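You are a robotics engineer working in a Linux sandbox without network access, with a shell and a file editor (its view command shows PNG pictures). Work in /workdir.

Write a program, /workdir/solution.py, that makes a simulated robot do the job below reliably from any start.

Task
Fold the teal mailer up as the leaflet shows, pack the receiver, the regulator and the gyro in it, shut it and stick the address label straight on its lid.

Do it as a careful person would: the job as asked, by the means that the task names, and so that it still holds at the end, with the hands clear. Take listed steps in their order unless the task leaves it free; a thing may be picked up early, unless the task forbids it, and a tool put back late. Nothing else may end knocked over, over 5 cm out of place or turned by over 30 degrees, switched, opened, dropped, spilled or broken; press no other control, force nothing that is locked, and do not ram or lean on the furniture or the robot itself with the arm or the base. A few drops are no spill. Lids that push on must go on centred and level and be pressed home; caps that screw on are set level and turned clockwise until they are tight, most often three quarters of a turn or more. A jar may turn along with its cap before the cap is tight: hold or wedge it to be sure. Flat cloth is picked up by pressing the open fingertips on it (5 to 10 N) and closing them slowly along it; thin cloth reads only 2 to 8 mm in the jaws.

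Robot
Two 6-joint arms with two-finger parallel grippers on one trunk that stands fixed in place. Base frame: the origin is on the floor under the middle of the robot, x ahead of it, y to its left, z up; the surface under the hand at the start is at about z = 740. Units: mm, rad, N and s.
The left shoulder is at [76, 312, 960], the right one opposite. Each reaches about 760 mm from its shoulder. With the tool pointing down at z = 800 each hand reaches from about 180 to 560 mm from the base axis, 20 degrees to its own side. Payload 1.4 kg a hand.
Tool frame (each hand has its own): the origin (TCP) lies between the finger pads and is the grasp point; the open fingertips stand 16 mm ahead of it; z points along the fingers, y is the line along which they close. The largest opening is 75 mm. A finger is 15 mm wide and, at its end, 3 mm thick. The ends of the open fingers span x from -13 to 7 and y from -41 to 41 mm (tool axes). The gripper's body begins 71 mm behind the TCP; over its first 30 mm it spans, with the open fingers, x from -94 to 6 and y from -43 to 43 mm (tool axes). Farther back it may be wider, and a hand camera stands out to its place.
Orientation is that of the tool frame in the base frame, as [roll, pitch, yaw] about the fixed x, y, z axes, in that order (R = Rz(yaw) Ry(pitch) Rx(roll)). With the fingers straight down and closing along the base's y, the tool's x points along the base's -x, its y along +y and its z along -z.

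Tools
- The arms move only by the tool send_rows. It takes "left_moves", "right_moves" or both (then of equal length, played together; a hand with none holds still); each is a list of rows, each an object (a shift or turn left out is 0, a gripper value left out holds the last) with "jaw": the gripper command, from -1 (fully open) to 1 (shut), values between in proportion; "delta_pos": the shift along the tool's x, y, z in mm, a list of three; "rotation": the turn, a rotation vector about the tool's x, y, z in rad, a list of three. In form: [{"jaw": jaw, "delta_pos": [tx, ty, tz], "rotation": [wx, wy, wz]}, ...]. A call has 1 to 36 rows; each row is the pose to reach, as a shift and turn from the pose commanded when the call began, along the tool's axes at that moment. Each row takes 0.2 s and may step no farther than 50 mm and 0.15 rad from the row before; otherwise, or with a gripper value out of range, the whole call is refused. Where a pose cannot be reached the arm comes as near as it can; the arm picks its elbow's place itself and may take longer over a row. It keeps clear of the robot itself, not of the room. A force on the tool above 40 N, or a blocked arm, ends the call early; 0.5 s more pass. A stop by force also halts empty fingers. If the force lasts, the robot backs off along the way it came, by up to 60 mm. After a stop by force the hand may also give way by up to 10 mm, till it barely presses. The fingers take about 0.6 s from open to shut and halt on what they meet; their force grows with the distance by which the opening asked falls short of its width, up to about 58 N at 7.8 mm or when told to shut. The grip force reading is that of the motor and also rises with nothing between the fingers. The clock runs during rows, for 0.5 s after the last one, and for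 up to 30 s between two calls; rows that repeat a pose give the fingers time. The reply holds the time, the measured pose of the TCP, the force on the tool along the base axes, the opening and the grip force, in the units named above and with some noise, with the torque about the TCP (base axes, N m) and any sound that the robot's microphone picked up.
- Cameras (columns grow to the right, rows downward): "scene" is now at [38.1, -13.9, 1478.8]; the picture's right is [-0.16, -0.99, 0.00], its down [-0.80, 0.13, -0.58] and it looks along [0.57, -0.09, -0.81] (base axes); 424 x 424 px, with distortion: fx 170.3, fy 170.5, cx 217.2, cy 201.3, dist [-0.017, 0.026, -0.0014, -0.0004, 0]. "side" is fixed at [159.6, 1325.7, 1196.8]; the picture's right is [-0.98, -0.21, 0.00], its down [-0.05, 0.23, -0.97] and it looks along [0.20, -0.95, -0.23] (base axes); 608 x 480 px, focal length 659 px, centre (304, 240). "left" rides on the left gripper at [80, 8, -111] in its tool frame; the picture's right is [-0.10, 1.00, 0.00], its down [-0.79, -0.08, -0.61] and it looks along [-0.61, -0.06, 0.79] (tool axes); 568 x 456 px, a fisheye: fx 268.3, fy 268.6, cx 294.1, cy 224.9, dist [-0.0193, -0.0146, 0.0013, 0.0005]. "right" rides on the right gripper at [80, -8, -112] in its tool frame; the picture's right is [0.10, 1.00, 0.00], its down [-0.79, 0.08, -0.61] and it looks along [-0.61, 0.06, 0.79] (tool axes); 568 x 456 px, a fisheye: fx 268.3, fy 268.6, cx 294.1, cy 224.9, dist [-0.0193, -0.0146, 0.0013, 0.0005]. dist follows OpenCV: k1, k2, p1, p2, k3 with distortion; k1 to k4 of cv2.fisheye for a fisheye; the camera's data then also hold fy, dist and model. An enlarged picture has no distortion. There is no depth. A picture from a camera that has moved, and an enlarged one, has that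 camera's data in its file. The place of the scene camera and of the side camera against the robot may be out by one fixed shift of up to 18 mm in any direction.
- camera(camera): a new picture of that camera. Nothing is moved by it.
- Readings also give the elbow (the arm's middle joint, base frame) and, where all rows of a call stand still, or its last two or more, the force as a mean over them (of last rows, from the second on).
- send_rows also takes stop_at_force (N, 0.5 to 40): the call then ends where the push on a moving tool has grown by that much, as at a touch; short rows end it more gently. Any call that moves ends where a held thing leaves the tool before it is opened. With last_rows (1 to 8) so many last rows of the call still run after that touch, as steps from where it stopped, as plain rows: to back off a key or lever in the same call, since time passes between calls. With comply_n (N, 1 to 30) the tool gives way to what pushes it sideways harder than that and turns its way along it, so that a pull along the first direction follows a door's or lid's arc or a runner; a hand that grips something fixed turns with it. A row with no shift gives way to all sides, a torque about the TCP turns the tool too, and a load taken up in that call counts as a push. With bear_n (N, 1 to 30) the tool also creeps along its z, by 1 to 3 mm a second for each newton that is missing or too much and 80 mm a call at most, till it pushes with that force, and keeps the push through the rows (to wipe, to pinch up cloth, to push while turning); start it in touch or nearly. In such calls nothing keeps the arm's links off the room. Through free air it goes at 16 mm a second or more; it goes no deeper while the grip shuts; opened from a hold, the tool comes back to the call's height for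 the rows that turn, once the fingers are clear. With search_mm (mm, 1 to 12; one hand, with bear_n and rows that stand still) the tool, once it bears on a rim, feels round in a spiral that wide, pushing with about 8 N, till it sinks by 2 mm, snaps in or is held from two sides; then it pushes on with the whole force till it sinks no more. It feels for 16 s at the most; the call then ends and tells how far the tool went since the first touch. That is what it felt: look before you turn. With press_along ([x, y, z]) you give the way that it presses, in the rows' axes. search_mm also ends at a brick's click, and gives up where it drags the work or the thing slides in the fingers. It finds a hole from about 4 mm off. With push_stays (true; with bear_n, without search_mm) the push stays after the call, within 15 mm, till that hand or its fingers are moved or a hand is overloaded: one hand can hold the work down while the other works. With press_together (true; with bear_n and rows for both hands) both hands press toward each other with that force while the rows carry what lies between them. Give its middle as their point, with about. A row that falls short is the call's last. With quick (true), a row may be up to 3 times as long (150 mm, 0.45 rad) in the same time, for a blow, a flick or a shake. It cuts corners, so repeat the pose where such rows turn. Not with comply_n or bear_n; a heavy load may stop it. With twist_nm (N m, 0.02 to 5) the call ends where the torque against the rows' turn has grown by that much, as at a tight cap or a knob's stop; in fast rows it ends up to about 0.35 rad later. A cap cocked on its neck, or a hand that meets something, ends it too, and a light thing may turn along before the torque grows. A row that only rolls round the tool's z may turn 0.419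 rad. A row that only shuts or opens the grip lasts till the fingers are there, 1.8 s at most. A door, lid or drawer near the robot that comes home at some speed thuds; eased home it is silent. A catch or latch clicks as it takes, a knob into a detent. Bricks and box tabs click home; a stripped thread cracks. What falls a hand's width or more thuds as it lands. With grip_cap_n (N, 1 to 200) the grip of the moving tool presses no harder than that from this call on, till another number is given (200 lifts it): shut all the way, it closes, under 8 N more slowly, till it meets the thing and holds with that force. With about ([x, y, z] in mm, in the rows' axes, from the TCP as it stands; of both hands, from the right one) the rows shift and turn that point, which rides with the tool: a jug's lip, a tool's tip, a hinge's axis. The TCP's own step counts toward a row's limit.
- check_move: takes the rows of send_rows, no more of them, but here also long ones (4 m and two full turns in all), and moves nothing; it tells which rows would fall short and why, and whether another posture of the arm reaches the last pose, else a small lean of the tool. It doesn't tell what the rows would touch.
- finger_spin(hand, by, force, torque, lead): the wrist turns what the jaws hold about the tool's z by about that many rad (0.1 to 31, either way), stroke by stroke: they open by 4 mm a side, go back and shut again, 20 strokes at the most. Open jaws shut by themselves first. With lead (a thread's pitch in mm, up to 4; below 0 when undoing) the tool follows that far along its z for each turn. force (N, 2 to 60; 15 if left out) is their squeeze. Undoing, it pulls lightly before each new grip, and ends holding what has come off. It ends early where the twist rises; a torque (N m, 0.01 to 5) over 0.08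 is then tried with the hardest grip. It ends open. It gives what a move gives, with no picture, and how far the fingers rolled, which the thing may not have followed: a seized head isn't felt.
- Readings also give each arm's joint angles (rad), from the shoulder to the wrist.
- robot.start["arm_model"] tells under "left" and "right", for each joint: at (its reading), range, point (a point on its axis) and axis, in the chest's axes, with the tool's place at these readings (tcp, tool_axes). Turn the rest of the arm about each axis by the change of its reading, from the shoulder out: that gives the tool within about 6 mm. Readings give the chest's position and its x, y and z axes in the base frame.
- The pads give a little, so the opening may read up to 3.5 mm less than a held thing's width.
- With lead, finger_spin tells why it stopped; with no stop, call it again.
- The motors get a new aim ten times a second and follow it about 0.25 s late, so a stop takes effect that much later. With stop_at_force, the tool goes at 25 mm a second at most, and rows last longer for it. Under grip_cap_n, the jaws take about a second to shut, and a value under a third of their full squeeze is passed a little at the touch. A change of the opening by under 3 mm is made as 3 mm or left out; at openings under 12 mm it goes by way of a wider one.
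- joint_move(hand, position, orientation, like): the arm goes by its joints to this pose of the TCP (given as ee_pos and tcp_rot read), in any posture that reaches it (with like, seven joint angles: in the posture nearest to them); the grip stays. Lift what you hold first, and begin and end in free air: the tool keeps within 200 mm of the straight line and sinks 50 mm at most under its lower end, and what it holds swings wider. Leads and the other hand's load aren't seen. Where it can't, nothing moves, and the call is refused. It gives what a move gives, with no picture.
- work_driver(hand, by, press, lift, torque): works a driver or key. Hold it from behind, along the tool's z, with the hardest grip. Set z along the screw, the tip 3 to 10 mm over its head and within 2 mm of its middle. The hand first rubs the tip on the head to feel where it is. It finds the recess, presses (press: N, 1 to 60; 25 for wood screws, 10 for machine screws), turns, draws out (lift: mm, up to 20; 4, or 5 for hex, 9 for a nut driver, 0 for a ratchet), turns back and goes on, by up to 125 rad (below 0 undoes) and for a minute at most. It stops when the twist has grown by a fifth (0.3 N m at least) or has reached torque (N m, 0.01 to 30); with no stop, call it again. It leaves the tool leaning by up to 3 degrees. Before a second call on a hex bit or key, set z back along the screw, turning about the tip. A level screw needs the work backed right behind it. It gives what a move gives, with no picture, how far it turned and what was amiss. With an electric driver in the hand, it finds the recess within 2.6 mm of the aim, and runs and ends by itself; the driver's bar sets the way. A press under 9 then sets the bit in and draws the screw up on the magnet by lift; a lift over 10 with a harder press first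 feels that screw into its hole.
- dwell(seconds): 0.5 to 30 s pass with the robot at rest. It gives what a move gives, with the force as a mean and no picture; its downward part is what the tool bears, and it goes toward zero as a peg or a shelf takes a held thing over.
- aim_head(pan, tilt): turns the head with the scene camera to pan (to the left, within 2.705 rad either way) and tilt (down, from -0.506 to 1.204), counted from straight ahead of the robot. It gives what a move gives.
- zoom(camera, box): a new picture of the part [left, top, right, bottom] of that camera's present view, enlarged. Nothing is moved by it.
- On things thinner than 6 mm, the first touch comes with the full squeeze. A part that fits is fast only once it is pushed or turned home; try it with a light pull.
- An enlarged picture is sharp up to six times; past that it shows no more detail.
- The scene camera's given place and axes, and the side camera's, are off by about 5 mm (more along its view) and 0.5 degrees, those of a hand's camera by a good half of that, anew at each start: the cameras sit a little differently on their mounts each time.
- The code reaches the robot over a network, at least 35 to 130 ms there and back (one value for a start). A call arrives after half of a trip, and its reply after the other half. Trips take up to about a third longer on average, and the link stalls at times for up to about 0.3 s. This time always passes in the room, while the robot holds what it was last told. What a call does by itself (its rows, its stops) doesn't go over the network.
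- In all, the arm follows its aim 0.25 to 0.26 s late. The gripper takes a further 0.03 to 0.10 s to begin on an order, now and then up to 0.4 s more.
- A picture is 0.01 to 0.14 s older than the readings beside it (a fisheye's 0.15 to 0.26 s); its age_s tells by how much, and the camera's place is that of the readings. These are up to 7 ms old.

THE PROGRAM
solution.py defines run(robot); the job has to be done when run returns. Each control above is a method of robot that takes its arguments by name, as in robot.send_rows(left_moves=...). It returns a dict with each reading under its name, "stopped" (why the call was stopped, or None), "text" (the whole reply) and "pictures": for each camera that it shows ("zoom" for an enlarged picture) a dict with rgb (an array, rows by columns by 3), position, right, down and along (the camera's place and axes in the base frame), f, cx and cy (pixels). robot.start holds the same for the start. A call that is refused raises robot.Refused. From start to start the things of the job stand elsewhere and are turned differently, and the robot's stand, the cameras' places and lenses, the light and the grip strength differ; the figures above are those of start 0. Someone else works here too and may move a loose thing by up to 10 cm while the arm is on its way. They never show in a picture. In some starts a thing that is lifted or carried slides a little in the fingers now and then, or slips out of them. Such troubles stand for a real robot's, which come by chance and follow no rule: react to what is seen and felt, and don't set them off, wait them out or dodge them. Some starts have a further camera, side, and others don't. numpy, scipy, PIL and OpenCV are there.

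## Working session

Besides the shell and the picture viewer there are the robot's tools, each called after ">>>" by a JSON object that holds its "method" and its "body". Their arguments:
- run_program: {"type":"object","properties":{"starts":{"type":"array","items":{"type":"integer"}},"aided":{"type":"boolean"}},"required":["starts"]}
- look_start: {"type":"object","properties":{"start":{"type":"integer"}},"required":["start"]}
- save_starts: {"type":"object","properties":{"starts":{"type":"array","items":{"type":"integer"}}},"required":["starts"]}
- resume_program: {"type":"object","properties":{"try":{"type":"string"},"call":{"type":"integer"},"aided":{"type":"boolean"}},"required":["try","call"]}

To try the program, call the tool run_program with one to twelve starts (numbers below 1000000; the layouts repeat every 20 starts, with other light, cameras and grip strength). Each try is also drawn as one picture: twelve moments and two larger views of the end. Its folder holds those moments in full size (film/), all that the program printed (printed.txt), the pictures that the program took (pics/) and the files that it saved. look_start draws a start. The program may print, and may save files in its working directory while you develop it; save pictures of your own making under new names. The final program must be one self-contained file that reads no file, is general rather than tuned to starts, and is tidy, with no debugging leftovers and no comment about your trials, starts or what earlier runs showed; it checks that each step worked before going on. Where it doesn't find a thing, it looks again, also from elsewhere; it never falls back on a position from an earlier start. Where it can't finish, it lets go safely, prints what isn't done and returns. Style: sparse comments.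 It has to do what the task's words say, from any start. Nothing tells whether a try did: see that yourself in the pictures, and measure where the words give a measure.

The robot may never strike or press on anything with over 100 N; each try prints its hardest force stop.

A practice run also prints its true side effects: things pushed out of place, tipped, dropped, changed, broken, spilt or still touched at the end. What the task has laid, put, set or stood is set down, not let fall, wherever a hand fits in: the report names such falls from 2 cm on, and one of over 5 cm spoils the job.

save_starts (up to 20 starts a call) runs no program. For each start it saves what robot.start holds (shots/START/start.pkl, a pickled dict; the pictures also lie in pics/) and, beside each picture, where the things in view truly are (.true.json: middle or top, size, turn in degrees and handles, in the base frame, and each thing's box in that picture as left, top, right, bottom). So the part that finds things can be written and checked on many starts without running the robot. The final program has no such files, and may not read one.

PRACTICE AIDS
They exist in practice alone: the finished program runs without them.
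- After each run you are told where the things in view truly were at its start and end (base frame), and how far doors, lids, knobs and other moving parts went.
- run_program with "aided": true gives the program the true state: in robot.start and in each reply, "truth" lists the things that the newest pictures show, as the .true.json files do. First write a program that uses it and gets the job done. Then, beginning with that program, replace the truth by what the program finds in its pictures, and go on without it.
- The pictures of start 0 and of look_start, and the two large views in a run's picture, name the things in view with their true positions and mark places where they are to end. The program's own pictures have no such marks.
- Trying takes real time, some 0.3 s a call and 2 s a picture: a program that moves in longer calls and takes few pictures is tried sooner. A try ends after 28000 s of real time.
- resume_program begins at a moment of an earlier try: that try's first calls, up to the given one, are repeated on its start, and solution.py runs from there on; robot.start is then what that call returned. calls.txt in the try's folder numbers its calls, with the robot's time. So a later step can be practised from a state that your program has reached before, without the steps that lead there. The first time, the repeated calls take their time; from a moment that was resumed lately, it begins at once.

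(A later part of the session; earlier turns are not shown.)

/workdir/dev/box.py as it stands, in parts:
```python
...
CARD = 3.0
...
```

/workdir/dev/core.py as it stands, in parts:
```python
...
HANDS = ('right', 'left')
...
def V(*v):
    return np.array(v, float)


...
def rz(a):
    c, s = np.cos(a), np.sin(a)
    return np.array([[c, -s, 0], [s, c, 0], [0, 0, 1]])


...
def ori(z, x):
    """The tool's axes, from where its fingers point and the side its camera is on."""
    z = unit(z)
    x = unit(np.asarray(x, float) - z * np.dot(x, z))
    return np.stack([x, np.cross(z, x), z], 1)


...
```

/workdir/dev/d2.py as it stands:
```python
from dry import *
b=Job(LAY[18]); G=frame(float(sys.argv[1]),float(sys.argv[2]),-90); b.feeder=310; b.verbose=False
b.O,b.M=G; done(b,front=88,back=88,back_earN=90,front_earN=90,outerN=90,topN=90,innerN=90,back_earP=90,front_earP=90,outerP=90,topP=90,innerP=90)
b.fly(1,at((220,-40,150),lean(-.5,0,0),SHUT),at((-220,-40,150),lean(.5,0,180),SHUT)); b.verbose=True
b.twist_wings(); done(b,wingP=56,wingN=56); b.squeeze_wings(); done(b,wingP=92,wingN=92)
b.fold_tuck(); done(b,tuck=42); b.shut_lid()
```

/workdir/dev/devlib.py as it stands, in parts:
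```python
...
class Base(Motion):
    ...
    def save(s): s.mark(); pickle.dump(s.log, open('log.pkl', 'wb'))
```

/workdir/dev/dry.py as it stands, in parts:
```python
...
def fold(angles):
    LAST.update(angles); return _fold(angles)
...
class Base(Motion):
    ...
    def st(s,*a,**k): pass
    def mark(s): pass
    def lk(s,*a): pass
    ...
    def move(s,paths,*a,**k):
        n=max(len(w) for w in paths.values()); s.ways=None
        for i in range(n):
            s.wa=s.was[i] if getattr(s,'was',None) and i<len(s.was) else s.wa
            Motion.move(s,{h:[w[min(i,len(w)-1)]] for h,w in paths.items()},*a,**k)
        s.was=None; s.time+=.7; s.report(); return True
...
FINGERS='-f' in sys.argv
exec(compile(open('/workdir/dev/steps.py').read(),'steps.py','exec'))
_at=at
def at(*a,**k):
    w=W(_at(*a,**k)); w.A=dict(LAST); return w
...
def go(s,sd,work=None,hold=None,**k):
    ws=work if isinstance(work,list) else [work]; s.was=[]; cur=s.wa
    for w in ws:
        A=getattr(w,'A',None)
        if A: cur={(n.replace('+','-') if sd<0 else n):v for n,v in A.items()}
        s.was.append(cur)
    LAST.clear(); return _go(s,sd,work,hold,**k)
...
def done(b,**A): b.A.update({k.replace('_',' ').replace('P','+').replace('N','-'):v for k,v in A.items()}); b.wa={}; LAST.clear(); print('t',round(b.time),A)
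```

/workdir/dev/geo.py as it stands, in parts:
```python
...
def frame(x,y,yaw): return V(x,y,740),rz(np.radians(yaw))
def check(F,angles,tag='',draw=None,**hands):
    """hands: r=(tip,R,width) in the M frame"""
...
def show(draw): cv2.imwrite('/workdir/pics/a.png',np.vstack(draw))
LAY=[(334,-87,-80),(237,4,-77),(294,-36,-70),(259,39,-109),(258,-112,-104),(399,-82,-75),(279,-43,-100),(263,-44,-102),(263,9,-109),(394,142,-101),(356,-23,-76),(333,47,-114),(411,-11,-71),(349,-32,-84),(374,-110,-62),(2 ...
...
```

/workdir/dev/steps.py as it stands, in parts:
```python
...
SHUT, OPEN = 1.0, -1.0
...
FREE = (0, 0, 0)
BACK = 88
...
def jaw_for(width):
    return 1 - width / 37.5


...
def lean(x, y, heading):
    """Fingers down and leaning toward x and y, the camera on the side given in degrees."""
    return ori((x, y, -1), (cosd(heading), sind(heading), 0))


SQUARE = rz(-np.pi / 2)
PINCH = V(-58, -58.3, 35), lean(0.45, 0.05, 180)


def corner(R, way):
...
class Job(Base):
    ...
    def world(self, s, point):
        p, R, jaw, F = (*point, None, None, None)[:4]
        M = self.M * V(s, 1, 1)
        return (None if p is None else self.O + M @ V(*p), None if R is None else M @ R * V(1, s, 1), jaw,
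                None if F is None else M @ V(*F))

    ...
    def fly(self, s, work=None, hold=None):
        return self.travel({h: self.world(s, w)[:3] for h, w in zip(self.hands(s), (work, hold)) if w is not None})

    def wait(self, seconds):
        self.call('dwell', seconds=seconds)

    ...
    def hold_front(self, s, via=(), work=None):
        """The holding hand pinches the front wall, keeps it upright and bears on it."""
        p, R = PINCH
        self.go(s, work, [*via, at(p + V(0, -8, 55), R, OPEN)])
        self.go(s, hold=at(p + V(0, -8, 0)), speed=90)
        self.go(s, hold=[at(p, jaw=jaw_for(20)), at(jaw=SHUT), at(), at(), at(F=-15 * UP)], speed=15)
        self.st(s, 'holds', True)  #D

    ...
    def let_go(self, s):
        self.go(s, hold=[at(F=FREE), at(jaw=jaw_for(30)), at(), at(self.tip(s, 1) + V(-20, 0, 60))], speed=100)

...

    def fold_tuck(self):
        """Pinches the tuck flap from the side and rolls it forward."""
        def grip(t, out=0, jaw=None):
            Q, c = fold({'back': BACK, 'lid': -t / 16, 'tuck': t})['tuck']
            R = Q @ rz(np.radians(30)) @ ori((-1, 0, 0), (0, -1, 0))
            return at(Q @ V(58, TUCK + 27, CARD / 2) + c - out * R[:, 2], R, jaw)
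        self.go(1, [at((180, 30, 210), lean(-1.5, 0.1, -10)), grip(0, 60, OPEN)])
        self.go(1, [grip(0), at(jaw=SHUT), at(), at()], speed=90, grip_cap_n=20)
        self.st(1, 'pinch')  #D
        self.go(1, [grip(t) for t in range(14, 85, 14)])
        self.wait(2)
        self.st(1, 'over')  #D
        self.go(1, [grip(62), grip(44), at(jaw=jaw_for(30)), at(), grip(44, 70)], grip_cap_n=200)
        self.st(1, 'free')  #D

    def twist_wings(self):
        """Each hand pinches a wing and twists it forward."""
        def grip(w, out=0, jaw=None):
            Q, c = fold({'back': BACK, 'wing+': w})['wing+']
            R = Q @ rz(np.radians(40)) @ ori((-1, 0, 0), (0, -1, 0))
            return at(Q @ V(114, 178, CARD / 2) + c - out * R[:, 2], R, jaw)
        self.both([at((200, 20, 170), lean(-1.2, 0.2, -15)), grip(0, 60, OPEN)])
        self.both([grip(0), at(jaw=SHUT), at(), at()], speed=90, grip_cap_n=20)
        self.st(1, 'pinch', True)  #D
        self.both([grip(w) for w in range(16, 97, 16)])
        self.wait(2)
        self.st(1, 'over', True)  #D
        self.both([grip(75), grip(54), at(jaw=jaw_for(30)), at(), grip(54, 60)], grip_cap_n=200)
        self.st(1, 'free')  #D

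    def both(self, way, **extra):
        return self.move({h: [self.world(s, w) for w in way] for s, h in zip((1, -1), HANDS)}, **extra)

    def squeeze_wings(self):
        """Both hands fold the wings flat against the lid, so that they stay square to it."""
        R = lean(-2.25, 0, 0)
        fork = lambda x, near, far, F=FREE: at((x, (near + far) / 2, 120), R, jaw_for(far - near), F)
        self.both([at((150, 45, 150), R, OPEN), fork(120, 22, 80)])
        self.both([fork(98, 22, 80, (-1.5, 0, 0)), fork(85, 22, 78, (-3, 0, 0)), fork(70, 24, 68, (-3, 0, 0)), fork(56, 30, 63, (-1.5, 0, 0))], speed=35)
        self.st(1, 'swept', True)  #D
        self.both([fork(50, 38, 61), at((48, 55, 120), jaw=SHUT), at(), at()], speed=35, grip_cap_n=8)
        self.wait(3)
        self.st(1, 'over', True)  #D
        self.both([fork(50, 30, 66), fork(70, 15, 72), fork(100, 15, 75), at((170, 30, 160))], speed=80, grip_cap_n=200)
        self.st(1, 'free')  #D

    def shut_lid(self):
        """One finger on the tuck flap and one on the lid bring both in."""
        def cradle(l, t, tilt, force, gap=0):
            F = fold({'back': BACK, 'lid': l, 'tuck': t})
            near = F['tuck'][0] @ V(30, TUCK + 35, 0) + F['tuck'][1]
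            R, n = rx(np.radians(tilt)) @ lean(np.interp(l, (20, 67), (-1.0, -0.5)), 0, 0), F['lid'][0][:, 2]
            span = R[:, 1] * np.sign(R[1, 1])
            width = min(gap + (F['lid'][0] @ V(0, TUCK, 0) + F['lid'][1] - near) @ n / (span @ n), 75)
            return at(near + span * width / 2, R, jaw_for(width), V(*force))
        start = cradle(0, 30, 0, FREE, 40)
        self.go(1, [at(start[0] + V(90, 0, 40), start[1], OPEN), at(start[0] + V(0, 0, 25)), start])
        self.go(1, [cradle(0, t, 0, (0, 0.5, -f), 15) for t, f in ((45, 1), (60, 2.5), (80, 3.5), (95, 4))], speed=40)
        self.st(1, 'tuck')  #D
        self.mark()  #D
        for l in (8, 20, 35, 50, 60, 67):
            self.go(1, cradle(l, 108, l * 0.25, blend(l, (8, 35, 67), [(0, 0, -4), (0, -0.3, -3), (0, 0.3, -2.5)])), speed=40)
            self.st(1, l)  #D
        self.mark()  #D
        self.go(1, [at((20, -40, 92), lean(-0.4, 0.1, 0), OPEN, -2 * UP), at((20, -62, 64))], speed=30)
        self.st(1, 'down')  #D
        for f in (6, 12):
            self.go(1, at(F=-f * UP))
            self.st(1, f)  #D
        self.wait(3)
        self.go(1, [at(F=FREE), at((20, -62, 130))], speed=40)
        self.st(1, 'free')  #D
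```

View /workdir/pics/a.png

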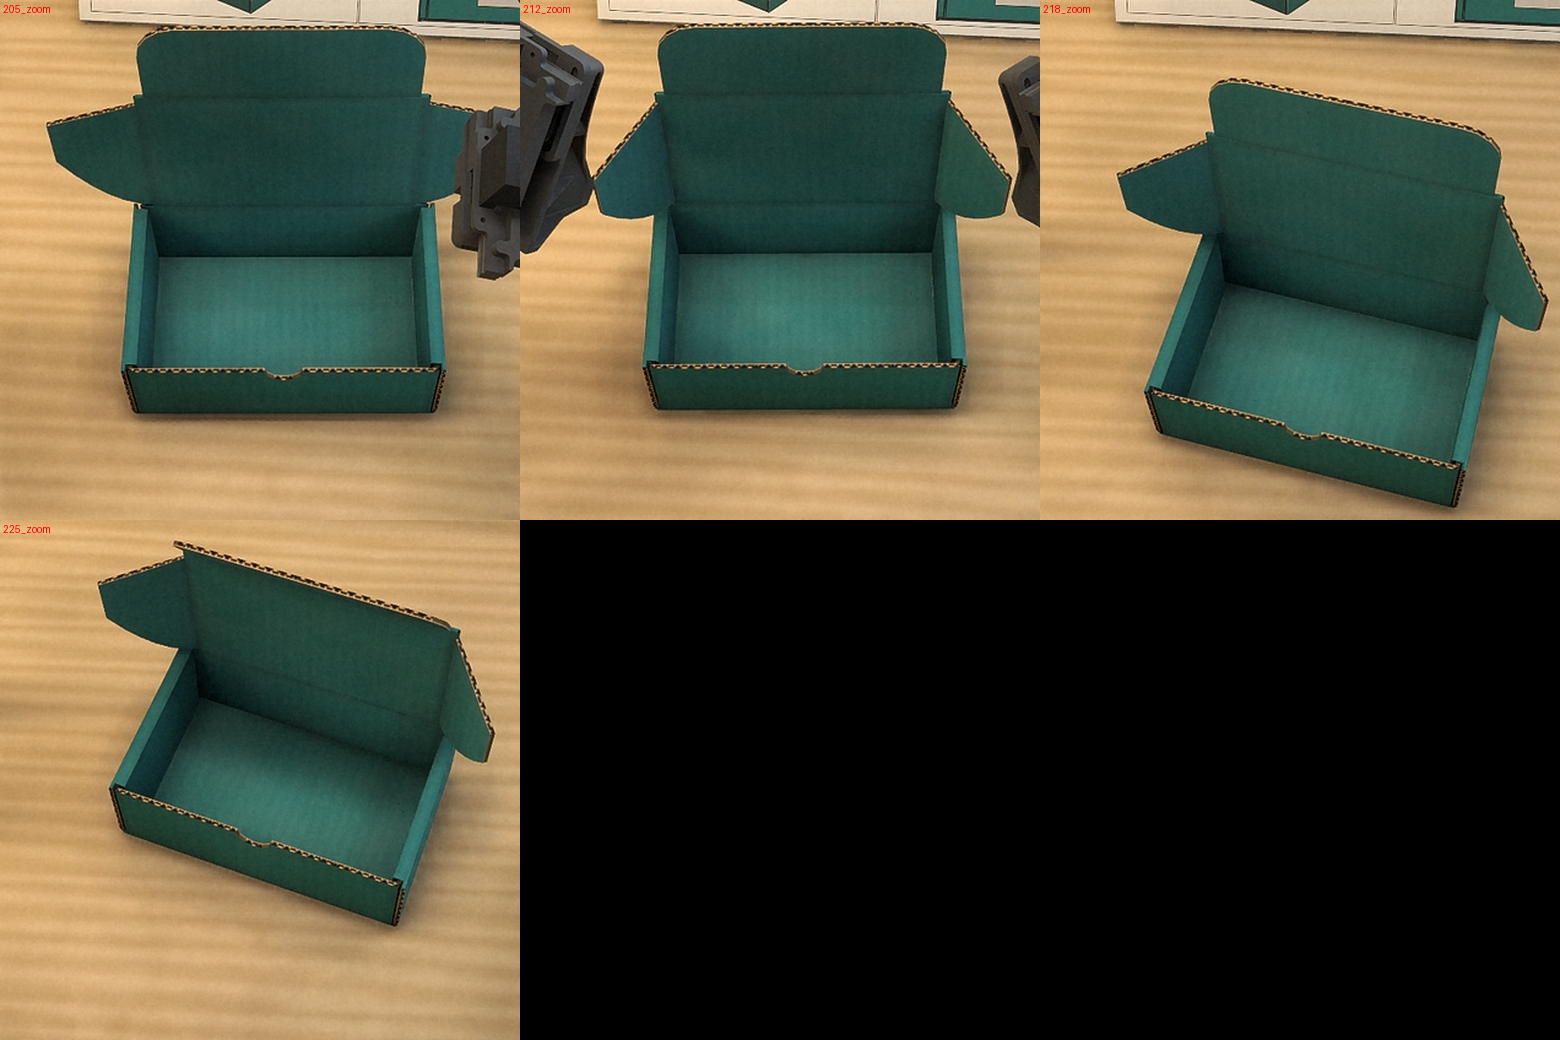

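```bash
cd /workdir/dev; cat geo.py | sed -n 1,62p; cat > t14.py <<'E'
from dry import *
import itertools
for yb in (20,):
  for dl,wm,wo in itertools.product((30,38,46),(120,130,140),(55,)):
    b=Job(LAY[18]); G=frame(400,yb,-90); b.feeder=310; b.verbose=False
    b.O,b.M=G; b.A=dict(front=88,back=88); b.A.update({k+s:90 for k in('back ear','front ear','outer','top','inner') for s in '+-'})
    def grip(w,out=0,jaw=SHUT):
        Q, c = fold({'back': BACK, 'wing+': w})['wing+']
        R = Q @ rz(np.radians(dl)) @ ori((-1, 0, 0), (0, -1, 0))
        return at(Q @ V(114, 178, CARD / 2) + c - out * R[:, 2], R, jaw)
    b.both([grip(0)]); b.both([grip(wo)]); b.verbose=True; print(yb,dl,wm,wo)
    for s in (1,-1):
        b.verbose=False; b.both([grip(wo)]); b.verbose=True; b.A['wing+']=b.A['wing-']=wo
        b.go(s,[grip(w) for w in (wm-15,wm)])
E
python3 t14.py
```

```text
"""offline checks: hand shape, distances, drawing"""
import sys; sys.path.insert(0,'/workdir/dev')
exec(open('/workdir/dev/core.py').read()+open('/workdir/dev/box.py').read())
from scipy.spatial import cKDTree
np.set_printoptions(precision=1, suppress=True, linewidth=200)
def _finger():
    P=[]
    for z in np.arange(16,-59,-4.):
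        x0=np.interp(-z,[-16,32,43,53],[-6,-48,-60,-94]); t=np.interp(-z,[-16,12,60],[3,7,25])
        for x in np.linspace(x0,6.5,max(int((6.5-x0)/5),2)+1): P+=[(x,0,z),(x,t,z)]
        for y in np.arange(0,t,5): P+=[(x0,y,z),(6.5,y,z)]
    return np.array(P)
FING=_finger()
def _box(lo,hi,d=8):
    g=np.stack(np.meshgrid(*[np.linspace(a,b,int((b-a)/d)+2) for a,b in zip(lo,hi)],indexing='ij'),-1).reshape(-1,3)
    return g[((g==lo)|(g==hi)).any(1)]
def _cyl(a,b,r,d=9):
    a,b=V(*a),V(*b); z=unit(b-a); x=unit(np.cross(z,[.3,.5,.81])); y=np.cross(z,x)
    return np.array([a+(b-a)*t+r*(np.cos(u)*x+np.sin(u)*y) for t in np.linspace(0,1,int(np.linalg.norm(b-a)/d)+2) for u in np.arange(0,6.28,d/r)]+[a,b])
BODY=np.vstack([_box((-94,-43,-86),(6,43,-60)),_cyl((-44,0,-86),(-44,0,-195),29),_box((-92,-15,-108),(-72,15,-86))])
CAMB=np.vstack([_box((-15,-5,-126),(80,5,-116)),_box((74,-18,-134),(100,18,-106))])
def parts(arm,q,width):
    p,R,sh,el,wr,hub,mo=arm.fk(q,True)
    f=np.vstack([(FING+[0,width/2,0])*[1,s,1] for s in (1,-1)])
    ac=rz(arm.sign*q[0])[:,1]
    return dict(finger=p+f@R.T, body=p+BODY@R.T, cam=p+CAMB@R.T,
        wrist=np.vstack([_cyl(hub-mo*30,hub-mo*100,31),_cyl(wr-ac*42,wr+ac*42,33),_cyl(wr,hub,40)]), fore=_cyl(wr,el,36,14))
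def sheet(angles,d=4):
    out={}
    for n,(R,t) in fold(angles).items():
        o=np.array(PANELS[n][3],np.float32); lo,hi=o.min(0),o.max(0)
        g=[(x,y) for x in np.arange(lo[0],hi[0],d) for y in np.arange(lo[1],hi[1],d) if cv2.pointPolygonTest(o,(float(x),float(y)),False)>0]
        for a,b in zip(o,np.roll(o,1,0)): g+=[a+(b-a)*u for u in np.linspace(0,1,int(np.linalg.norm(b-a)/2)+2)]
        g=np.array(g); out[n]=np.c_[g,np.full(len(g),1.5)]@R.T+t
    return out
def plank(P):
    d=np.maximum(np.abs(P-[0,0,830])-[160,450,30],0); return np.linalg.norm(d,axis=1).min()
def frame(x,y,yaw): return V(x,y,740),rz(np.radians(yaw))
def check(F,angles,tag='',draw=None,**hands):
    """hands: r=(tip,R,width) in the M frame"""
    O,M=F; S=sheet(angles); names=np.concatenate([[n]*len(v) for n,v in S.items()]); T=cKDTree(np.vstack(list(S.values()))); H={}; out=tag
    for k,(tip,R,w) in hands.items():
        a=Arm({'r':'right','l':'left'}[k]); q,m=a.ik(O+M@V(*tip)-M@R@TIP,M@R); P=parts(a,q,w); j=np.minimum(q-a.LOW,a.HIGH-q).argmin()
        out+=f' | {k} m{np.degrees(m):.0f}(j{j+1}) plank{plank(np.vstack(list(P.values()))):.0f}'
        P={n:(v-O)@M for n,v in P.items()}; H[k]=P
        for n,v in P.items():
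            d,i=T.query(v); b=d.argmin()
            if d[b]<15: out+=f' {n}:{names[i[b]]}={d[b]-1.5:.0f}'
            if n!='finger' and v[:,2].min()<15: out+=f' {n}:table={v[:,2].min():.0f}'
    if len(H)==2:
        d=[(cKDTree(v).query(u)[0].min(),n,m) for n,u in H['r'].items() for m,v in H['l'].items()]; d=min(d); out+=f' | gap {d[0]:.0f} {d[1]}-{d[2]}'
    print(out)
    if draw is not None:
        ims=[]
        for A in (V([1,0,0],[0,-1,0],[0,0,1]),V([1,0,0],[0,0,-1],[0,-1,0]),V([0,1,0],[0,0,-1],[1,0,0])):
            im=np.full((330,420,3),255,np.uint8); L=[(np.vstack(list(S.values())),(150,150,0))]+[(v,{'finger':(0,0,200),'cam':(0,160,0)}.get(n,(60,60,60) if k=='r' else (160,100,100))) for k in H for n,v in H[k].items() if n!='fore']
            Q=np.vstack([v@A.T for v,c in L]); C=np.vstack([np.tile(c,(len(v),1)) for v,c in L]); o=Q[:,2].argsort(); u=(Q[o,:2]*.75+[210,165 if A[2,2] else 300]).astype(int); ok=(u>=0).all(1)&(u<[420,330]).all(1)
            im[u[ok,1],u[ok,0]]=C[o][ok]; cv2.putText(im,tag,(3,12),0,.4,(0,0,0)); ims.append(im)
        draw.append(np.hstack(ims))
def show(draw): cv2.imwrite('/workdir/pics/a.png',np.vstack(draw))
LAY=[(334,-87,-80),(237,4,-77),(294,-36,-70),(259,39,-109),(258,-112,-104),(399,-82,-75),(279,-43,-100),(263,-44,-102),(263,9,-109),(394,142,-101),(356,-23,-76),(333,47,-114),(411,-11,-71),(349,-32,-84),(374,-110,-62),(257,-3,-98),(277,-100,-113),(348,-40,-73),(311,-14,-72),(281,49,-76)]
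def mir(tip,z,x,w=0,s=1): m=V(s,1,1); return (V(*tip)*m,ori(V(*z)*m,V(*x)*m),w)
20 30 120 55
  <module>:14 gap=5
  <module>:14 gap=9
20 30 130 55
  <module>:14 gap=4
  <module>:14 gap=4
20 30 140 55
  <module>:14 r m=1j4 r elbow=36 gap=2 r body:tuck=3
  <module>:14 l m=14j6 gap=2 l body:tuck=3
20 38 120 55
  <module>:14 gap=10
  <module>:14 gap=19
20 38 130 55
  <module>:14 gap=5 r body:tuck=4
  <module>:14 gap=3 l body:tuck=4
20 38 140 55
  <module>:14 r m=7j4 r elbow=40 gap=2 r body:tuck=-1
  <module>:14 gap=3 l body:tuck=-1
20 46 120 55
  <module>:14 r body:tuck=2
  <module>:14 l body:tuck=2
20 46 130 55
  <module>:14 gap=5 r body:tuck=0
  <module>:14 gap=11 l body:tuck=0
20 46 140 55
  <module>:14 r m=11j4 gap=3 r body:tuck=1
  <module>:14 gap=4 l body:tuck=1
```

```bash
cd /workdir; python3 - <<'E'
s=open('dev/steps.py').read()
a=s.index("        self.both([grip(w) for w in range(16, 97, 16)])"); b=s.index("    def both(self, way")
s=s[:a]+'''        for s in (1, -1):
            self.go(s, [grip(w) for w in np.linspace(0, 124, 8)[1:]], grip(50) if s < 0 else None)
            self.wait(2)
            self.st(s, 'over', True)  #D
            self.go(s, [grip(w) for w in (105, 85, 68)])
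        self.both([grip(68), at(jaw=jaw_for(30)), at(), grip(68, 60)], grip_cap_n=200)
        self.st(1, 'free')  #D

'''+s[b:]
s=s.replace("(near + far) / 2, 120)","(near + far) / 2, 126)").replace("at((48, 55, 120), jaw=SHUT)","at((48, 57, 126), jaw=SHUT)")
s=s.replace("self.both([at((150, 45, 150), R, OPEN), fork(120, 22, 80)])","self.both([at((140, 40, 160), R, jaw_for(52)), fork(114, 28, 80)])")
s=s.replace("[fork(98, 22, 80, (-1.5, 0, 0)), fork(85, 22, 78, (-3, 0, 0)), fork(70, 24, 68, (-3, 0, 0)), fork(56, 30, 63, (-1.5, 0, 0))]","[fork(98, 28, 80), fork(85, 28, 78, (-3, 0, 0)), fork(72, 28, 68, (-3.5, 0, 0)), fork(56, 31, 64, (-1.5, 0, 0))]")
open('dev/steps.py','w').write(s)
E
cd dev; sed -i 's/wingP=56,wingN=56/wingP=70,wingN=70/' d2.py; python3 d2.py 400 20; cd ..; cat > dev/e.py <<'E'
def run(robot):
    b = Job(robot)
    def look(P, half):
        b.lk('scene', P, half); b.st(1, 'look'); b.frame(); b.mark()
    b.twist_wings(); look((0,0,100), 150)
    b.squeeze_wings(); look((0,0,100), 150)
    b.save()
E
./mk dev/e.py 63 155
```

```text
t 0 {'front': 88, 'back': 88, 'back_earN': 90, 'front_earN': 90, 'outerN': 90, 'topN': 90, 'innerN': 90, 'back_earP': 90, 'front_earP': 90, 'outerP': 90, 'topP': 90, 'innerP': 90}
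  twist_wings:356 r body:tuck=7
  twist_wings:356 r m=-12j4 r elbow=-3 gap=1 l body:tuck=7
  twist_wings:359 gap=1
  twist_wings:360 gap=2
t 32 {'wingP': 70, 'wingN': 70}
  squeeze_wings:376 l m=14j6
t 46 {'wingP': 92, 'wingN': 92}
  fold_tuck:340 r m=11j4
t 58 {'tuck': 42}
  shut_lid:389 r m=17j4
```

>>> {"method": "resume_program", "body": {"try": "063_start18", "call": 155, "aided": true}}

```text
start 18: the program ran to its end; ended at 415 s after 16 calls; force stops 0; side effects: none; picture: runs/065_start18/film.png
truly, at the start (base frame, mm): teal mailer middle [311.0, -14.0, 741.0], turned -72.0 degrees; receiver middle [422.0, 374.0, 752.0], turned -10.0 degrees; teal mailer inside top [315.0, -13.0, 743.0], turned -72.0 degrees; regulator middle [412.0, 300.0, 753.0], turned -3.0 degrees; gyro middle [432.0, 449.0, 752.0], turned -1.0 degrees; address label middle [358.0, -368.0, 815.0], turned -70.0 degrees; teal mailer front wall middle [227.0, -40.0, 741.0], turned to 0.0 degrees (shut 90.0, open 0.0); sunscreen middle [265.0, 585.0, 781.0], turned -100.0 degrees; teal mailer right front ear middle [263.0, -150.0, 741.0], turned to -0.0 degrees (shut 90.0, open 0.0); teal mailer right outer wall middle [349.0, -133.0, 741.0], turned to -0.0 degrees (shut 90.0, open 0.0); teal mailer right wall top middle [359.0, -166.0, 741.0], turned to 0.0 degrees (shut 90.0, open 0.0); teal mailer back wall middle [395.0, 13.0, 741.0], turned to -0.0 degrees (shut 90.0, open 0.0); teal mailer left front ear middle [194.0, 69.0, 741.0], turned to -0.0 degrees (shut 90.0, open 0.0); teal mailer right back ear middle [428.0, -97.0, 741.0], turned to 0.0 degrees (shut 90.0, open 0.0); teal mailer left outer wall middle [273.0, 105.0, 741.0], turned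 to -0.0 degrees (shut 90.0, open 0.0); teal mailer right inner wall middle [370.0, -199.0, 741.0], turned to 0.0 degrees (shut 90.0, open 0.0)
truly, at the end (base frame, mm): teal mailer middle [405.0, 1.0, 741.0], turned -77.0 degrees; receiver middle [422.0, 374.0, 752.0], turned -10.0 degrees; teal mailer inside top [409.0, 2.0, 743.0], turned -77.0 degrees; regulator middle [412.0, 300.0, 753.0], turned -3.0 degrees; gyro middle [432.0, 449.0, 752.0], turned -1.0 degrees; address label middle [358.0, -368.0, 815.0], turned -70.0 degrees; teal mailer left lid wing middle [425.0, 112.0, 859.0], turned to 23.7 degrees (shut 90.0, open 0.0); teal mailer left wall top middle [384.0, 89.0, 804.0], turned to 92.9 degrees (shut 90.0, open 0.0); teal mailer right lid wing middle [456.0, -76.0, 859.0], turned to 77.7 degrees (shut 90.0, open 0.0); teal mailer left outer wall middle [383.0, 92.0, 773.0], turned to 89.6 degrees (shut 90.0, open 0.0); teal mailer left inner wall middle [385.0, 85.0, 773.0], turned to 86.4 degrees (shut 90.0, open 0.0); teal mailer left front ear middle [353.0, 81.0, 772.0], turned to 89.5 degrees (shut 90.0, open 0.0); teal mailer tuck flap middle [455.0, 13.0, 942.0], turned to -0.2 degrees (shut 90.0, open 0.0); teal mailer right wall top middle [426.0, -87.0, 805.0], turned to 80.7 degrees (shut 90.0, open 0.0); teal mailer lid middle [458.0, 14.0, 859.0], turned to 1.5 degrees (shut 90.0, open 0.0); teal mailer right back ear middle [456.0, -79.0, 771.0], turned to 89.5 degrees (shut 90.0, open 0.0)
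truly, parts that move: teal mailer front wall turns from 90 (shut) to 0 (open) degrees: 0 at the start, 0 to 89.4 on the way, 89.4 at the end; teal mailer right front ear turns from 90 (shut) to 0 (open) degrees: -0 at the start, -0 to -0 on the way, -0 at the end; teal mailer right outer wall turns from 90 (shut) to 0 (open) degrees: -0 at the start, -0 to 89.6 on the way, 89.6 at the end; teal mailer right wall top turns from 90 (shut) to 0 (open) degrees: 0 at the start, 0 to 80.7 on the way, 80.7 at the end; teal mailer back wall turns from 90 (shut) to 0 (open) degrees: -0 at the start, -0 to 90.3 on the way, 90.3 at the end; teal mailer left front ear turns from 90 (shut) to 0 (open) degrees: -0 at the start, -0 to 89.5 on the way, 89.5 at the end; teal mailer right back ear turns from 90 (shut) to 0 (open) degrees: 0 at the start, 0 to 89.5 on the way, 89.5 at the end; teal mailer left outer wall turns from 90 (shut) to 0 (open) degrees: -0 at the start, -0 to 89.6 on the way, 89.6 at the end
[157] pinch  r 114,59,120 d 0,2,3 F 0,-1,2 w2 l -114,59,119 d 0,2,4 F 0,1,1 w2 box 0,-3,3 0 t1 Lt=93 Rt=81 Rbe=90 Lo=90 Ro=90 Ri=99 Li=86
[159] over  r 64,33,122 d 2,2,2 F 1,0,-1 w2 l -113,61,119 d -1,0,3 F 0,0,0 w2 box 0,-1,3 0 t1 Rw=123 Rt=81 Lt=93 Ri=99 Rbe=90 Ro=90 Lo=90
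[161]  ! right hand out of reach, approached as far as the arm can: row 7 (row 7: the arm would meet the other arm; short by 6.0 mm and 0.035 rad)
[162] over  l 146,52,112 d 0,0,0 F 12,0,3 w3 r -14,65,147 d 0,0,0 F -14,3,3 w3 box -5,25,19 12 t11 Lw=8 Rw=134 Rt=81 Lt=93 Ri=99 Rbe=90 Ro=90 B=89
[163]  ! left hand out of reach, approached as far as the arm can: row 1 (row 1: the arm would meet the other arm; short by 16.0 mm and 0.105 rad)
[164] free  r 56,-39,180 d 56,30,-16 F -2,2,0 w30 box 47,-1,1 13 Lw=32 Lt=93 Rw=78 F=89 Rt=81 Lo=90 Li=86 Ri=99
[165] look  r 56,-39,180 d 56,30,-16 F -2,2,0 w30 box 47,-1,1 13 Lw=32 Lt=93 Rw=78 F=89 Rt=81 Lo=90 Li=86 Ri=99
MARK 165
[167] swept  r 61,34,125 d -5,13,1 F 1,1,-1 w33 l -50,57,136 d -6,-9,-10 F -2,-2,1 w33 box -31,-4,1 -5 Rw=79 Lw=27 Rt=81 Rbe=90 Lt=93 Ri=99 Ro=90 B=90
[169] over  r 62,46,122 d -14,11,4 F 0,-1,0 l -45,68,136 d -3,-11,-10 F -1,-1,1 w3 box -23,14,1 -1 Rw=90 L=2 Lw=22 Rt=81 Rbe=90 Ri=98 Ro=90 Lt=93 B=90
[170] free  r 189,49,150 d -19,-19,10 F 0,2,0 w60 box -24,12,1 -1 Lw=24 Lt=93 Rw=78 Lo=90 Li=86 Lfe=90 Rt=81 Rbe=90
[171] look  r 189,49,150 d -19,-19,10 F 0,2,0 w60 box -24,12,1 -1 Lw=24 Lt=93 Rw=78 Lo=90 Li=86 Lfe=90 Rt=81 Rbe=90
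MARK 171
MARK 171
```

```bash
cd /workdir; python3 - <<'E'
s=open('dev/steps.py').read()
a=s.index("        for s in (1, -1):\n            self.go(s, [grip(w) for w in np.linspace(0, 124"); b=s.index("        self.both([grip(68), at(jaw")
s=s[:a]+'''        twist = [grip(w) for w in np.linspace(0, 124, 8)[1:]]
        self.go(1, twist)
        self.wait(2)
        self.st(1, 'over', True)  #D
        self.both([grip(w) for w in (106, 88, 70, 50)], twist)
        self.wait(2)
        self.st(-1, 'over', True)  #D
        self.go(-1, [grip(w) for w in (105, 85)])
'''+s[b:]
s=s.replace('''    def both(self, way, **extra):
        return self.move({h: [self.world(s, w) for w in way] for s, h in zip((1, -1), HANDS)}, **extra)''','''    def both(self, right, left=None, **extra):
        return self.move({'right': [self.world(1, w) for w in right], 'left': [self.world(-1, w) for w in left or right]}, **extra)''')
open('dev/steps.py','w').write(s)
E
cd dev; python3 d2.py 400 20; cd ..; ./mk dev/e.py 63 155
```

```text
t 0 {'front': 88, 'back': 88, 'back_earN': 90, 'front_earN': 90, 'outerN': 90, 'topN': 90, 'innerN': 90, 'back_earP': 90, 'front_earP': 90, 'outerP': 90, 'topP': 90, 'innerP': 90}
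  twist_wings:356 r body:tuck=7
  twist_wings:359 gap=13 l body:tuck=7
t 27 {'wingP': 70, 'wingN': 70}
  squeeze_wings:379 l m=14j6
t 40 {'wingP': 92, 'wingN': 92}
  fold_tuck:340 r m=11j4
t 52 {'tuck': 42}
  shut_lid:392 r m=17j4
```

>>> {"method": "resume_program", "body": {"try": "063_start18", "call": 155, "aided": true}}

```text
start 18: the program ran to its end; ended at 413 s after 15 calls; force stops 0; side effects: none; picture: runs/066_start18/film.png
truly, at the start (base frame, mm): teal mailer middle [311.0, -14.0, 741.0], turned -72.0 degrees; receiver middle [422.0, 374.0, 752.0], turned -10.0 degrees; teal mailer inside top [315.0, -13.0, 743.0], turned -72.0 degrees; regulator middle [412.0, 300.0, 753.0], turned -3.0 degrees; gyro middle [432.0, 449.0, 752.0], turned -1.0 degrees; address label middle [358.0, -368.0, 815.0], turned -70.0 degrees; teal mailer front wall middle [227.0, -40.0, 741.0], turned to 0.0 degrees (shut 90.0, open 0.0); sunscreen middle [265.0, 585.0, 781.0], turned -100.0 degrees; teal mailer right front ear middle [263.0, -150.0, 741.0], turned to -0.0 degrees (shut 90.0, open 0.0); teal mailer right outer wall middle [349.0, -133.0, 741.0], turned to -0.0 degrees (shut 90.0, open 0.0); teal mailer right wall top middle [359.0, -166.0, 741.0], turned to 0.0 degrees (shut 90.0, open 0.0); teal mailer back wall middle [395.0, 13.0, 741.0], turned to -0.0 degrees (shut 90.0, open 0.0); teal mailer left front ear middle [194.0, 69.0, 741.0], turned to -0.0 degrees (shut 90.0, open 0.0); teal mailer right back ear middle [428.0, -97.0, 741.0], turned to 0.0 degrees (shut 90.0, open 0.0); teal mailer left outer wall middle [273.0, 105.0, 741.0], turned to -0.0 degrees (shut 90.0, open 0.0); teal mailer right inner wall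 middle [370.0, -199.0, 741.0], turned to 0.0 degrees (shut 90.0, open 0.0)
truly, at the end (base frame, mm): teal mailer middle [343.0, 15.0, 741.0], turned -90.0 degrees; receiver middle [422.0, 374.0, 752.0], turned -10.0 degrees; teal mailer inside top [347.0, 15.0, 743.0], turned -90.0 degrees; regulator middle [412.0, 300.0, 753.0], turned -3.0 degrees; gyro middle [432.0, 449.0, 752.0], turned -1.0 degrees; address label middle [358.0, -368.0, 815.0], turned -70.0 degrees; teal mailer right lid wing middle [377.0, -76.0, 859.0], turned to 68.2 degrees (shut 90.0, open 0.0); teal mailer left lid wing middle [376.0, 106.0, 859.0], turned to 67.0 degrees (shut 90.0, open 0.0); teal mailer right wall top middle [344.0, -75.0, 805.0], turned to 80.7 degrees (shut 90.0, open 0.0); teal mailer left wall top middle [342.0, 105.0, 804.0], turned to 92.9 degrees (shut 90.0, open 0.0); teal mailer right back ear middle [375.0, -75.0, 772.0], turned to 89.5 degrees (shut 90.0, open 0.0); teal mailer right outer wall middle [344.0, -79.0, 773.0], turned to 89.6 degrees (shut 90.0, open 0.0); teal mailer left outer wall middle [342.0, 108.0, 773.0], turned to 89.6 degrees (shut 90.0, open 0.0); teal mailer right inner wall middle [344.0, -72.0, 775.0], turned to 98.6 degrees (shut 90.0, open 0.0); teal mailer tuck flap middle [397.0, 15.0, 942.0], turned to -0.0 degrees (shut 90.0, open 0.0); teal mailer left inner wall middle [342.0, 101.0, 773.0], turned to 86.4 degrees (shut 90.0, open 0.0)
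truly, parts that move: teal mailer front wall turns from 90 (shut) to 0 (open) degrees: 0 at the start, 0 to 89.3 on the way, 89.3 at the end; teal mailer right front ear turns from 90 (shut) to 0 (open) degrees: -0 at the start, -0 to -0 on the way, -0 at the end; teal mailer right outer wall turns from 90 (shut) to 0 (open) degrees: -0 at the start, -0 to 89.6 on the way, 89.6 at the end; teal mailer right wall top turns from 90 (shut) to 0 (open) degrees: 0 at the start, 0 to 80.7 on the way, 80.7 at the end; teal mailer back wall turns from 90 (shut) to 0 (open) degrees: -0 at the start, -0 to 89.6 on the way, 89.6 at the end; teal mailer left front ear turns from 90 (shut) to 0 (open) degrees: -0 at the start, -0 to -0 on the way, -0 at the end; teal mailer right back ear turns from 90 (shut) to 0 (open) degrees: 0 at the start, 0 to 89.5 on the way, 89.5 at the end; teal mailer left outer wall turns from 90 (shut) to 0 (open) degrees: -0 at the start, -0 to 89.6 on the way, 89.6 at the end
[157] pinch  r 114,60,120 d 0,1,3 F 0,0,2 w2 l -113,60,121 d -1,1,2 F 0,0,1 w2 box 0,-1,2 0 t1 Rt=81 Lt=93 Rbe=90 Ro=90 Lo=90 Ri=99 Li=86
[159] over  r 64,33,122 d 2,2,2 F 2,0,-1 w2 l -113,60,121 d -1,1,2 F -1,-1,-1 w2 box 1,-1,2 0 t1 Rw=123 Rt=81 Lt=93 Ri=99 Rbe=90 Ro=90 B=89
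[161] over  l 63,32,123 d 3,3,1 F 2,-1,0 w2 r -106,38,121 d 3,-1,2 F -1,0,0 w2 box 4,0,3 2 t1 Lw=121 Rw=52 Rt=81 Lt=93 Ro=90 Ri=99 Rbe=90 Li=86
[163] free  r 113,-8,165 d -1,-1,-1 F 0,1,0 w30 box 3,-1,1 1 Lw=67 Rw=66 Rt=81 Lt=93 Ri=99 Ro=90 Lo=90 Li=86
[164] look  r 113,-8,165 d -1,-1,-1 F 0,1,0 w30 box 3,-1,1 1 Lw=67 Rw=66 Rt=81 Lt=93 Ri=99 Ro=90 Lo=90 Li=86
MARK 164
[166] swept  r 53,44,127 d 3,3,-1 F 0,2,-1 w33 l -51,46,130 d -5,1,-4 F -1,3,-1 w33 box 1,-48,1 0 Rw=68 Lw=67 Rt=81 Rbe=90 Lt=93 B=90 Ri=99 Ro=90
[168] over  r 49,58,124 d -1,-1,2 F 0,-1,1 l -47,57,126 d -1,0,0 F -1,-1,1 box 1,-48,1 0 Lw=67 Rw=68 Rbe=90 B=90 Rt=81 Lt=93 Ri=99 Li=86
[169] free  r 170,29,161 d 0,1,-1 F -1,-1,0 w60 box 2,-55,1 -2 Rw=68 Lw=67 Rt=81 Lt=93 Rbe=90 Ro=90 Lo=90 Ri=99 Li=86
[170] look  r 170,29,161 d 0,1,-1 F -1,-1,0 w60 box 2,-55,1 -2 Rw=68 Lw=67 Rt=81 Lt=93 Rbe=90 Ro=90 Lo=90 Ri=99 Li=86
MARK 170
MARK 170
```

```bash
cd /workdir; python3 - <<'E'
s=open('dev/steps.py').read()
a=s.index("    def twist_wings(self):"); b=s.index("    def shut_lid(self):")
s=s[:a]+'''    def twist_wing(self, s):
        """Pinches a wing and twists it forward."""
        def grip(w, out=0, jaw=None):
            Q, c = fold({'back': BACK, 'wing+': w})['wing+']
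            R = Q @ rz(np.radians(38)) @ ori((-1, 0, 0), (0, -1, 0))
            return at(Q @ V(114, 178, CARD / 2) + c - out * R[:, 2], R, jaw)
        self.go(s, [at((200, 20, 170), lean(-1.2, 0.2, -15)), grip(0, 60, OPEN)], at(*WIDE))
        self.go(s, [grip(0), at(jaw=SHUT), at(), at()], speed=90, grip_cap_n=20)
        self.st(s, 'pinch')  #D
        self.go(s, [grip(w) for w in np.linspace(0, 124, 8)[1:]])
        self.wait(2)
        self.st(s, 'over')  #D
        self.go(s, [grip(w) for w in (105, 85, 66)] + [at(jaw=jaw_for(30)), at(), grip(66, 60)], grip_cap_n=200)
        self.st(s, 'free')  #D

    def squeeze_wing(self, s):
        """Folds a wing flat against the lid, so that it stays square to it."""
        R = lean(-2.25, 0, 0)
        fork = lambda x, near, far, F=FREE: at((x, (near + far) / 2, 126), R, jaw_for(far - near), F)
        self.go(s, [at((140, 40, 160), R, jaw_for(56)), fork(114, 24, 80)])
        self.go(s, [fork(100, 24, 80), fork(85, 24, 78, (-2.5, 0, 0)), fork(72, 25, 68, (-3, 0, 0)), fork(56, 30, 64, (-1.5, 0, 0))], speed=35)
        self.st(s, 'swept')  #D
        self.go(s, [fork(50, 38, 61), at((48, 57, 126), jaw=SHUT), at(), at()], speed=35, grip_cap_n=8)
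        self.wait(3)
        self.st(s, 'over')  #D
        self.go(s, [fork(50, 30, 66), fork(70, 15, 72), fork(100, 15, 75), at((170, 30, 160))], speed=80, grip_cap_n=200)
        self.st(s, 'free')  #D

'''+s[b:]
s=s.replace("PINCH = V(-58, -58.3, 35), lean(0.45, 0.05, 180)\n","PINCH = V(-58, -58.3, 35), lean(0.45, 0.05, 180)\nWIDE = V(-58, -58.3, 35), lean(0.7, 0.05, 180)\n")
s=s.replace("def fold_tuck(self):","def fold_tuck(self, s):").replace("def shut_lid(self):","def shut_lid(self, s):")
a=s.index("    def fold_tuck"); b=s.index("    def twist_wing")
s=s[:a]+s[a:b].replace("self.go(1,","self.go(s,").replace("self.st(1,","self.st(s,")+s[b:]
a=s.index("    def shut_lid")
s=s[:a]+s[a:].replace("self.go(1,","self.go(s,").replace("self.st(1,","self.st(s,")
open('dev/steps.py','w').write(s)
E
cd dev; cat > d2.py <<'E'
from dry import *
b=Job(LAY[18]); G=frame(float(sys.argv[1]),float(sys.argv[2]),-90); b.feeder=310; b.verbose=False
b.O,b.M=G; done(b,front=88,back=88,back_earN=90,front_earN=90,outerN=90,topN=90,innerN=90,back_earP=90,front_earP=90,outerP=90,topP=90,innerP=90)
b.fly(1,at((220,-40,150),lean(-.5,0,0),SHUT),at(*PINCH,SHUT)); b.verbose=True
b.twist_wing(1); done(b,wingP=67); b.squeeze_wing(1); done(b,wingP=98)
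b.let_go(1); b.go(-1,at((190,-40,150))); b.hold_front(-1)
b.twist_wing(-1); done(b,wingN=67); b.squeeze_wing(-1); done(b,wingN=98)
b.fold_tuck(-1); done(b,tuck=42); b.shut_lid(-1)
E
python3 d2.py 400 20
```

```text
t 0 {'front': 88, 'back': 88, 'back_earN': 90, 'front_earN': 90, 'outerN': 90, 'topN': 90, 'innerN': 90, 'back_earP': 90, 'front_earP': 90, 'outerP': 90, 'topP': 90, 'innerP': 90}
  twist_wing:356 gap=2
t 19 {'wingP': 67}
t 32 {'wingP': 98}
  twist_wing:356 gap=3
t 57 {'wingN': 67}
  squeeze_wing:372 l m=14j6
t 71 {'wingN': 98}
  fold_tuck:341 l m=10j4
t 83 {'tuck': 42}
  shut_lid:385 l m=12j4
  shut_lid:390 r body:wing+=3 r body:tuck=-0
  shut_lid:390 r body:wing+=0 r body:tuck=-0
  shut_lid:390 r body:wing+=-0 r body:tuck=1 r body:lid=0
  shut_lid:390 r body:wing+=1 r body:tuck=0 r body:lid=-0
  shut_lid:390 r body:wing+=3 r body:tuck=5 r body:lid=2 gap=14
  shut_lid:393 gap=1 r body:wing+=3 r body:tuck=5 r body:lid=2
  shut_lid:396 r body:wing+=3 r body:tuck=5 r body:lid=2 gap=1
  shut_lid:396 r body:wing+=3 r body:tuck=5 r body:lid=2 gap=1
  shut_lid:399 gap=1 r body:wing+=3 r body:tuck=5 r body:lid=2
```

```bash
cd /workdir/dev; cat > t14.py <<'E'
from dry import *
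F=frame(400,20,-90); A=dict(front=88,back=88); A.update({k+s:90 for k in('back ear','front ear','outer','top','inner') for s in '+-'})
def grip(w,dl):
    Q, c = fold({'back': BACK, 'wing+': w})['wing+']
    R = Q @ rz(np.radians(dl)) @ ori((-1, 0, 0), (0, -1, 0))
    return (Q @ V(114, 178, CARD / 2) + c, R, 3)
D=[]
for name,H in (('F.7',(V(-58,-58,35),lean(.7,.05,180),3)),('F1.0',(V(-58,-58,38),lean(1.0,.05,180),3)),('F1.3',(V(-58,-58,40),lean(1.3,.05,180),3)),('hem',(V(-90,-20,38),lean(.1,.58,-90),10)),('hem0',(V(-90,0,38),lean(.15,.3,-90),10))):
  for w in (105,115,124):
    check(F,{**A,'wing+':w},f'{name} {w}',D if w==124 and name in('F.7','hem') else None,r=grip(w,38),l=H)
show(D)
E
python3 t14.py
```

```text
F.7 105 | r m46(j5) plank96 finger:wing+=0 | l m45(j3) plank135 finger:inner-=-1 | gap 42 cam-body
F.7 115 | r m41(j5) plank105 finger:wing+=0 | l m45(j3) plank135 finger:inner-=-1 | gap 8 cam-body
F.7 124 | r m38(j5) plank119 finger:wing+=0 body:tuck=9 | l m45(j3) plank135 finger:inner-=-1 | gap 2 cam-finger
F1.0 105 | r m46(j5) plank96 finger:wing+=0 | l m40(j3) plank135 finger:outer-=-1 | gap 61 body-finger
F1.0 115 | r m41(j5) plank105 finger:wing+=0 | l m40(j3) plank135 finger:outer-=-1 | gap 27 cam-body
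F1.0 124 | r m38(j5) plank119 finger:wing+=0 body:tuck=9 | l m40(j3) plank135 finger:outer-=-1 | gap 3 cam-body
F1.3 105 | r m46(j5) plank96 finger:wing+=0 | l m37(j3) plank135 finger:outer-=-0 | gap 74 body-finger
F1.3 115 | r m41(j5) plank105 finger:wing+=0 | l m37(j3) plank135 finger:outer-=-0 | gap 43 cam-body
F1.3 124 | r m38(j5) plank119 finger:wing+=0 body:tuck=9 | l m37(j3) plank135 finger:outer-=-0 | gap 15 cam-finger
hem 105 | r m46(j5) plank96 finger:wing+=0 | l m44(j3) plank58 finger:inner-=-1 | gap 19 wrist-wrist
hem 115 | r m41(j5) plank105 finger:wing+=0 | l m44(j3) plank58 finger:inner-=-1 | gap 3 wrist-wrist
hem 124 | r m38(j5) plank119 finger:wing+=0 body:tuck=9 | l m44(j3) plank58 finger:inner-=-1 | gap 2 wrist-wrist
hem0 105 | r m46(j5) plank96 finger:wing+=0 | l m61(j3) plank106 finger:inner-=-1 body:wing-=-1 wrist:tuck=0 | gap 36 wrist-wrist
hem0 115 | r m41(j5) plank105 finger:wing+=0 | l m61(j3) plank106 finger:inner-=-1 body:wing-=-1 wrist:tuck=0 | gap 6 wrist-wrist
hem0 124 | r m38(j5) plank119 finger:wing+=0 body:tuck=9 | l m61(j3) plank106 finger:inner-=-1 body:wing-=-1 wrist:tuck=0 | gap 2 wrist-wrist
```

View /workdir/pics/a.png

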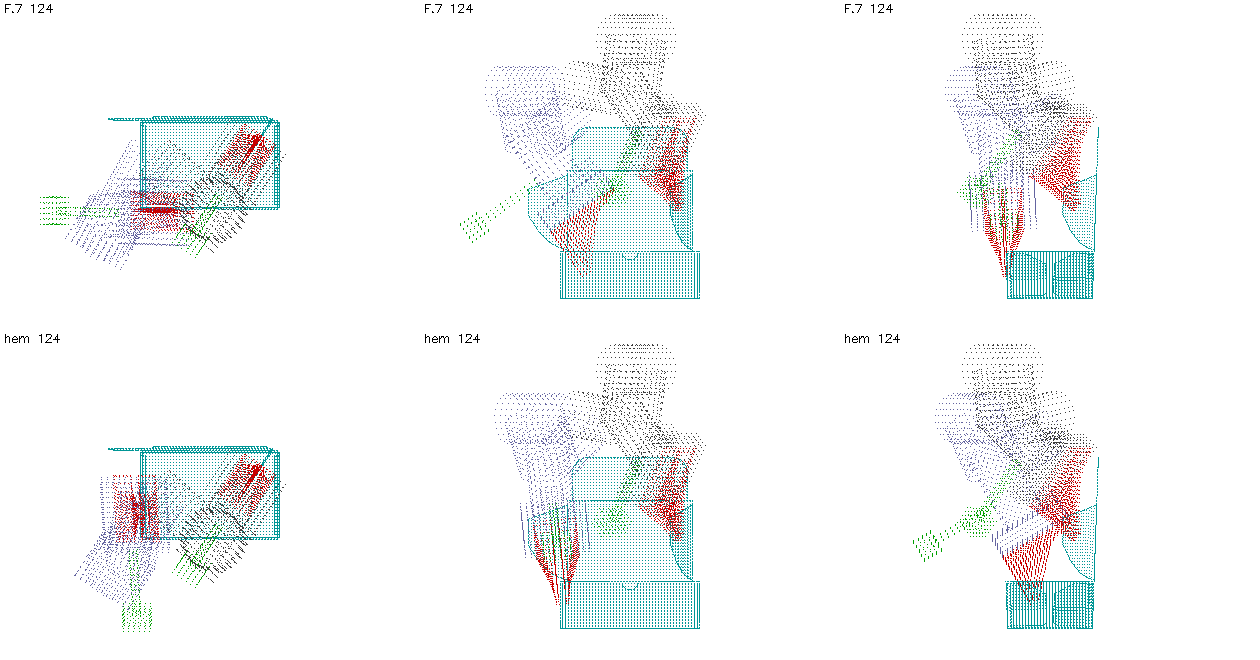

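```bash
cd /workdir; sed -i 's/np.linspace(0, 124, 8)/np.linspace(0, 113, 8)/; s/for w in (105, 85, 66)\] + \[at(jaw=jaw_for(30)), at(), grip(66, 60)\]/for w in (95, 78, 60)] + [at(jaw=jaw_for(30)), at(), grip(60, 60)]/; s/^WIDE = .*/WIDE = V(-56, -58.3, 40), lean(0.8, 0.05, 180)/' dev/steps.py; cd dev; sed -i 's/b.shut_lid(-1)/b.let_go(-1); b.go(1,at((200,-40,160))); b.shut_lid(-1)/' d2.py; python3 d2.py 400 20; cd ..; cat > dev/e.py <<'E'
def run(robot):
    b = Job(robot)
    def look(P, half):
        b.lk('scene', P, half); b.st(1, 'look'); b.mark()
    b.twist_wing(1); b.squeeze_wing(1); look((0,0,100), 150)
    b.let_go(1); b.go(-1,at((190,-40,150))); b.hold_front(-1)
    b.twist_wing(-1); b.squeeze_wing(-1); look((0,0,100), 150)
    b.fold_tuck(-1); b.let_go(-1); b.go(1,at((200,-40,160))); look((0,0,100), 150)
    b.save()
E
./mk dev/e.py 62 152
```

```text
t 0 {'front': 88, 'back': 88, 'back_earN': 90, 'front_earN': 90, 'outerN': 90, 'topN': 90, 'innerN': 90, 'back_earP': 90, 'front_earP': 90, 'outerP': 90, 'topP': 90, 'innerP': 90}
t 19 {'wingP': 67}
t 32 {'wingP': 98}
t 57 {'wingN': 67}
  squeeze_wing:372 l m=14j6
t 70 {'wingN': 98}
  fold_tuck:341 l m=10j4
t 82 {'tuck': 42}
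  shut_lid:385 l m=12j4
```

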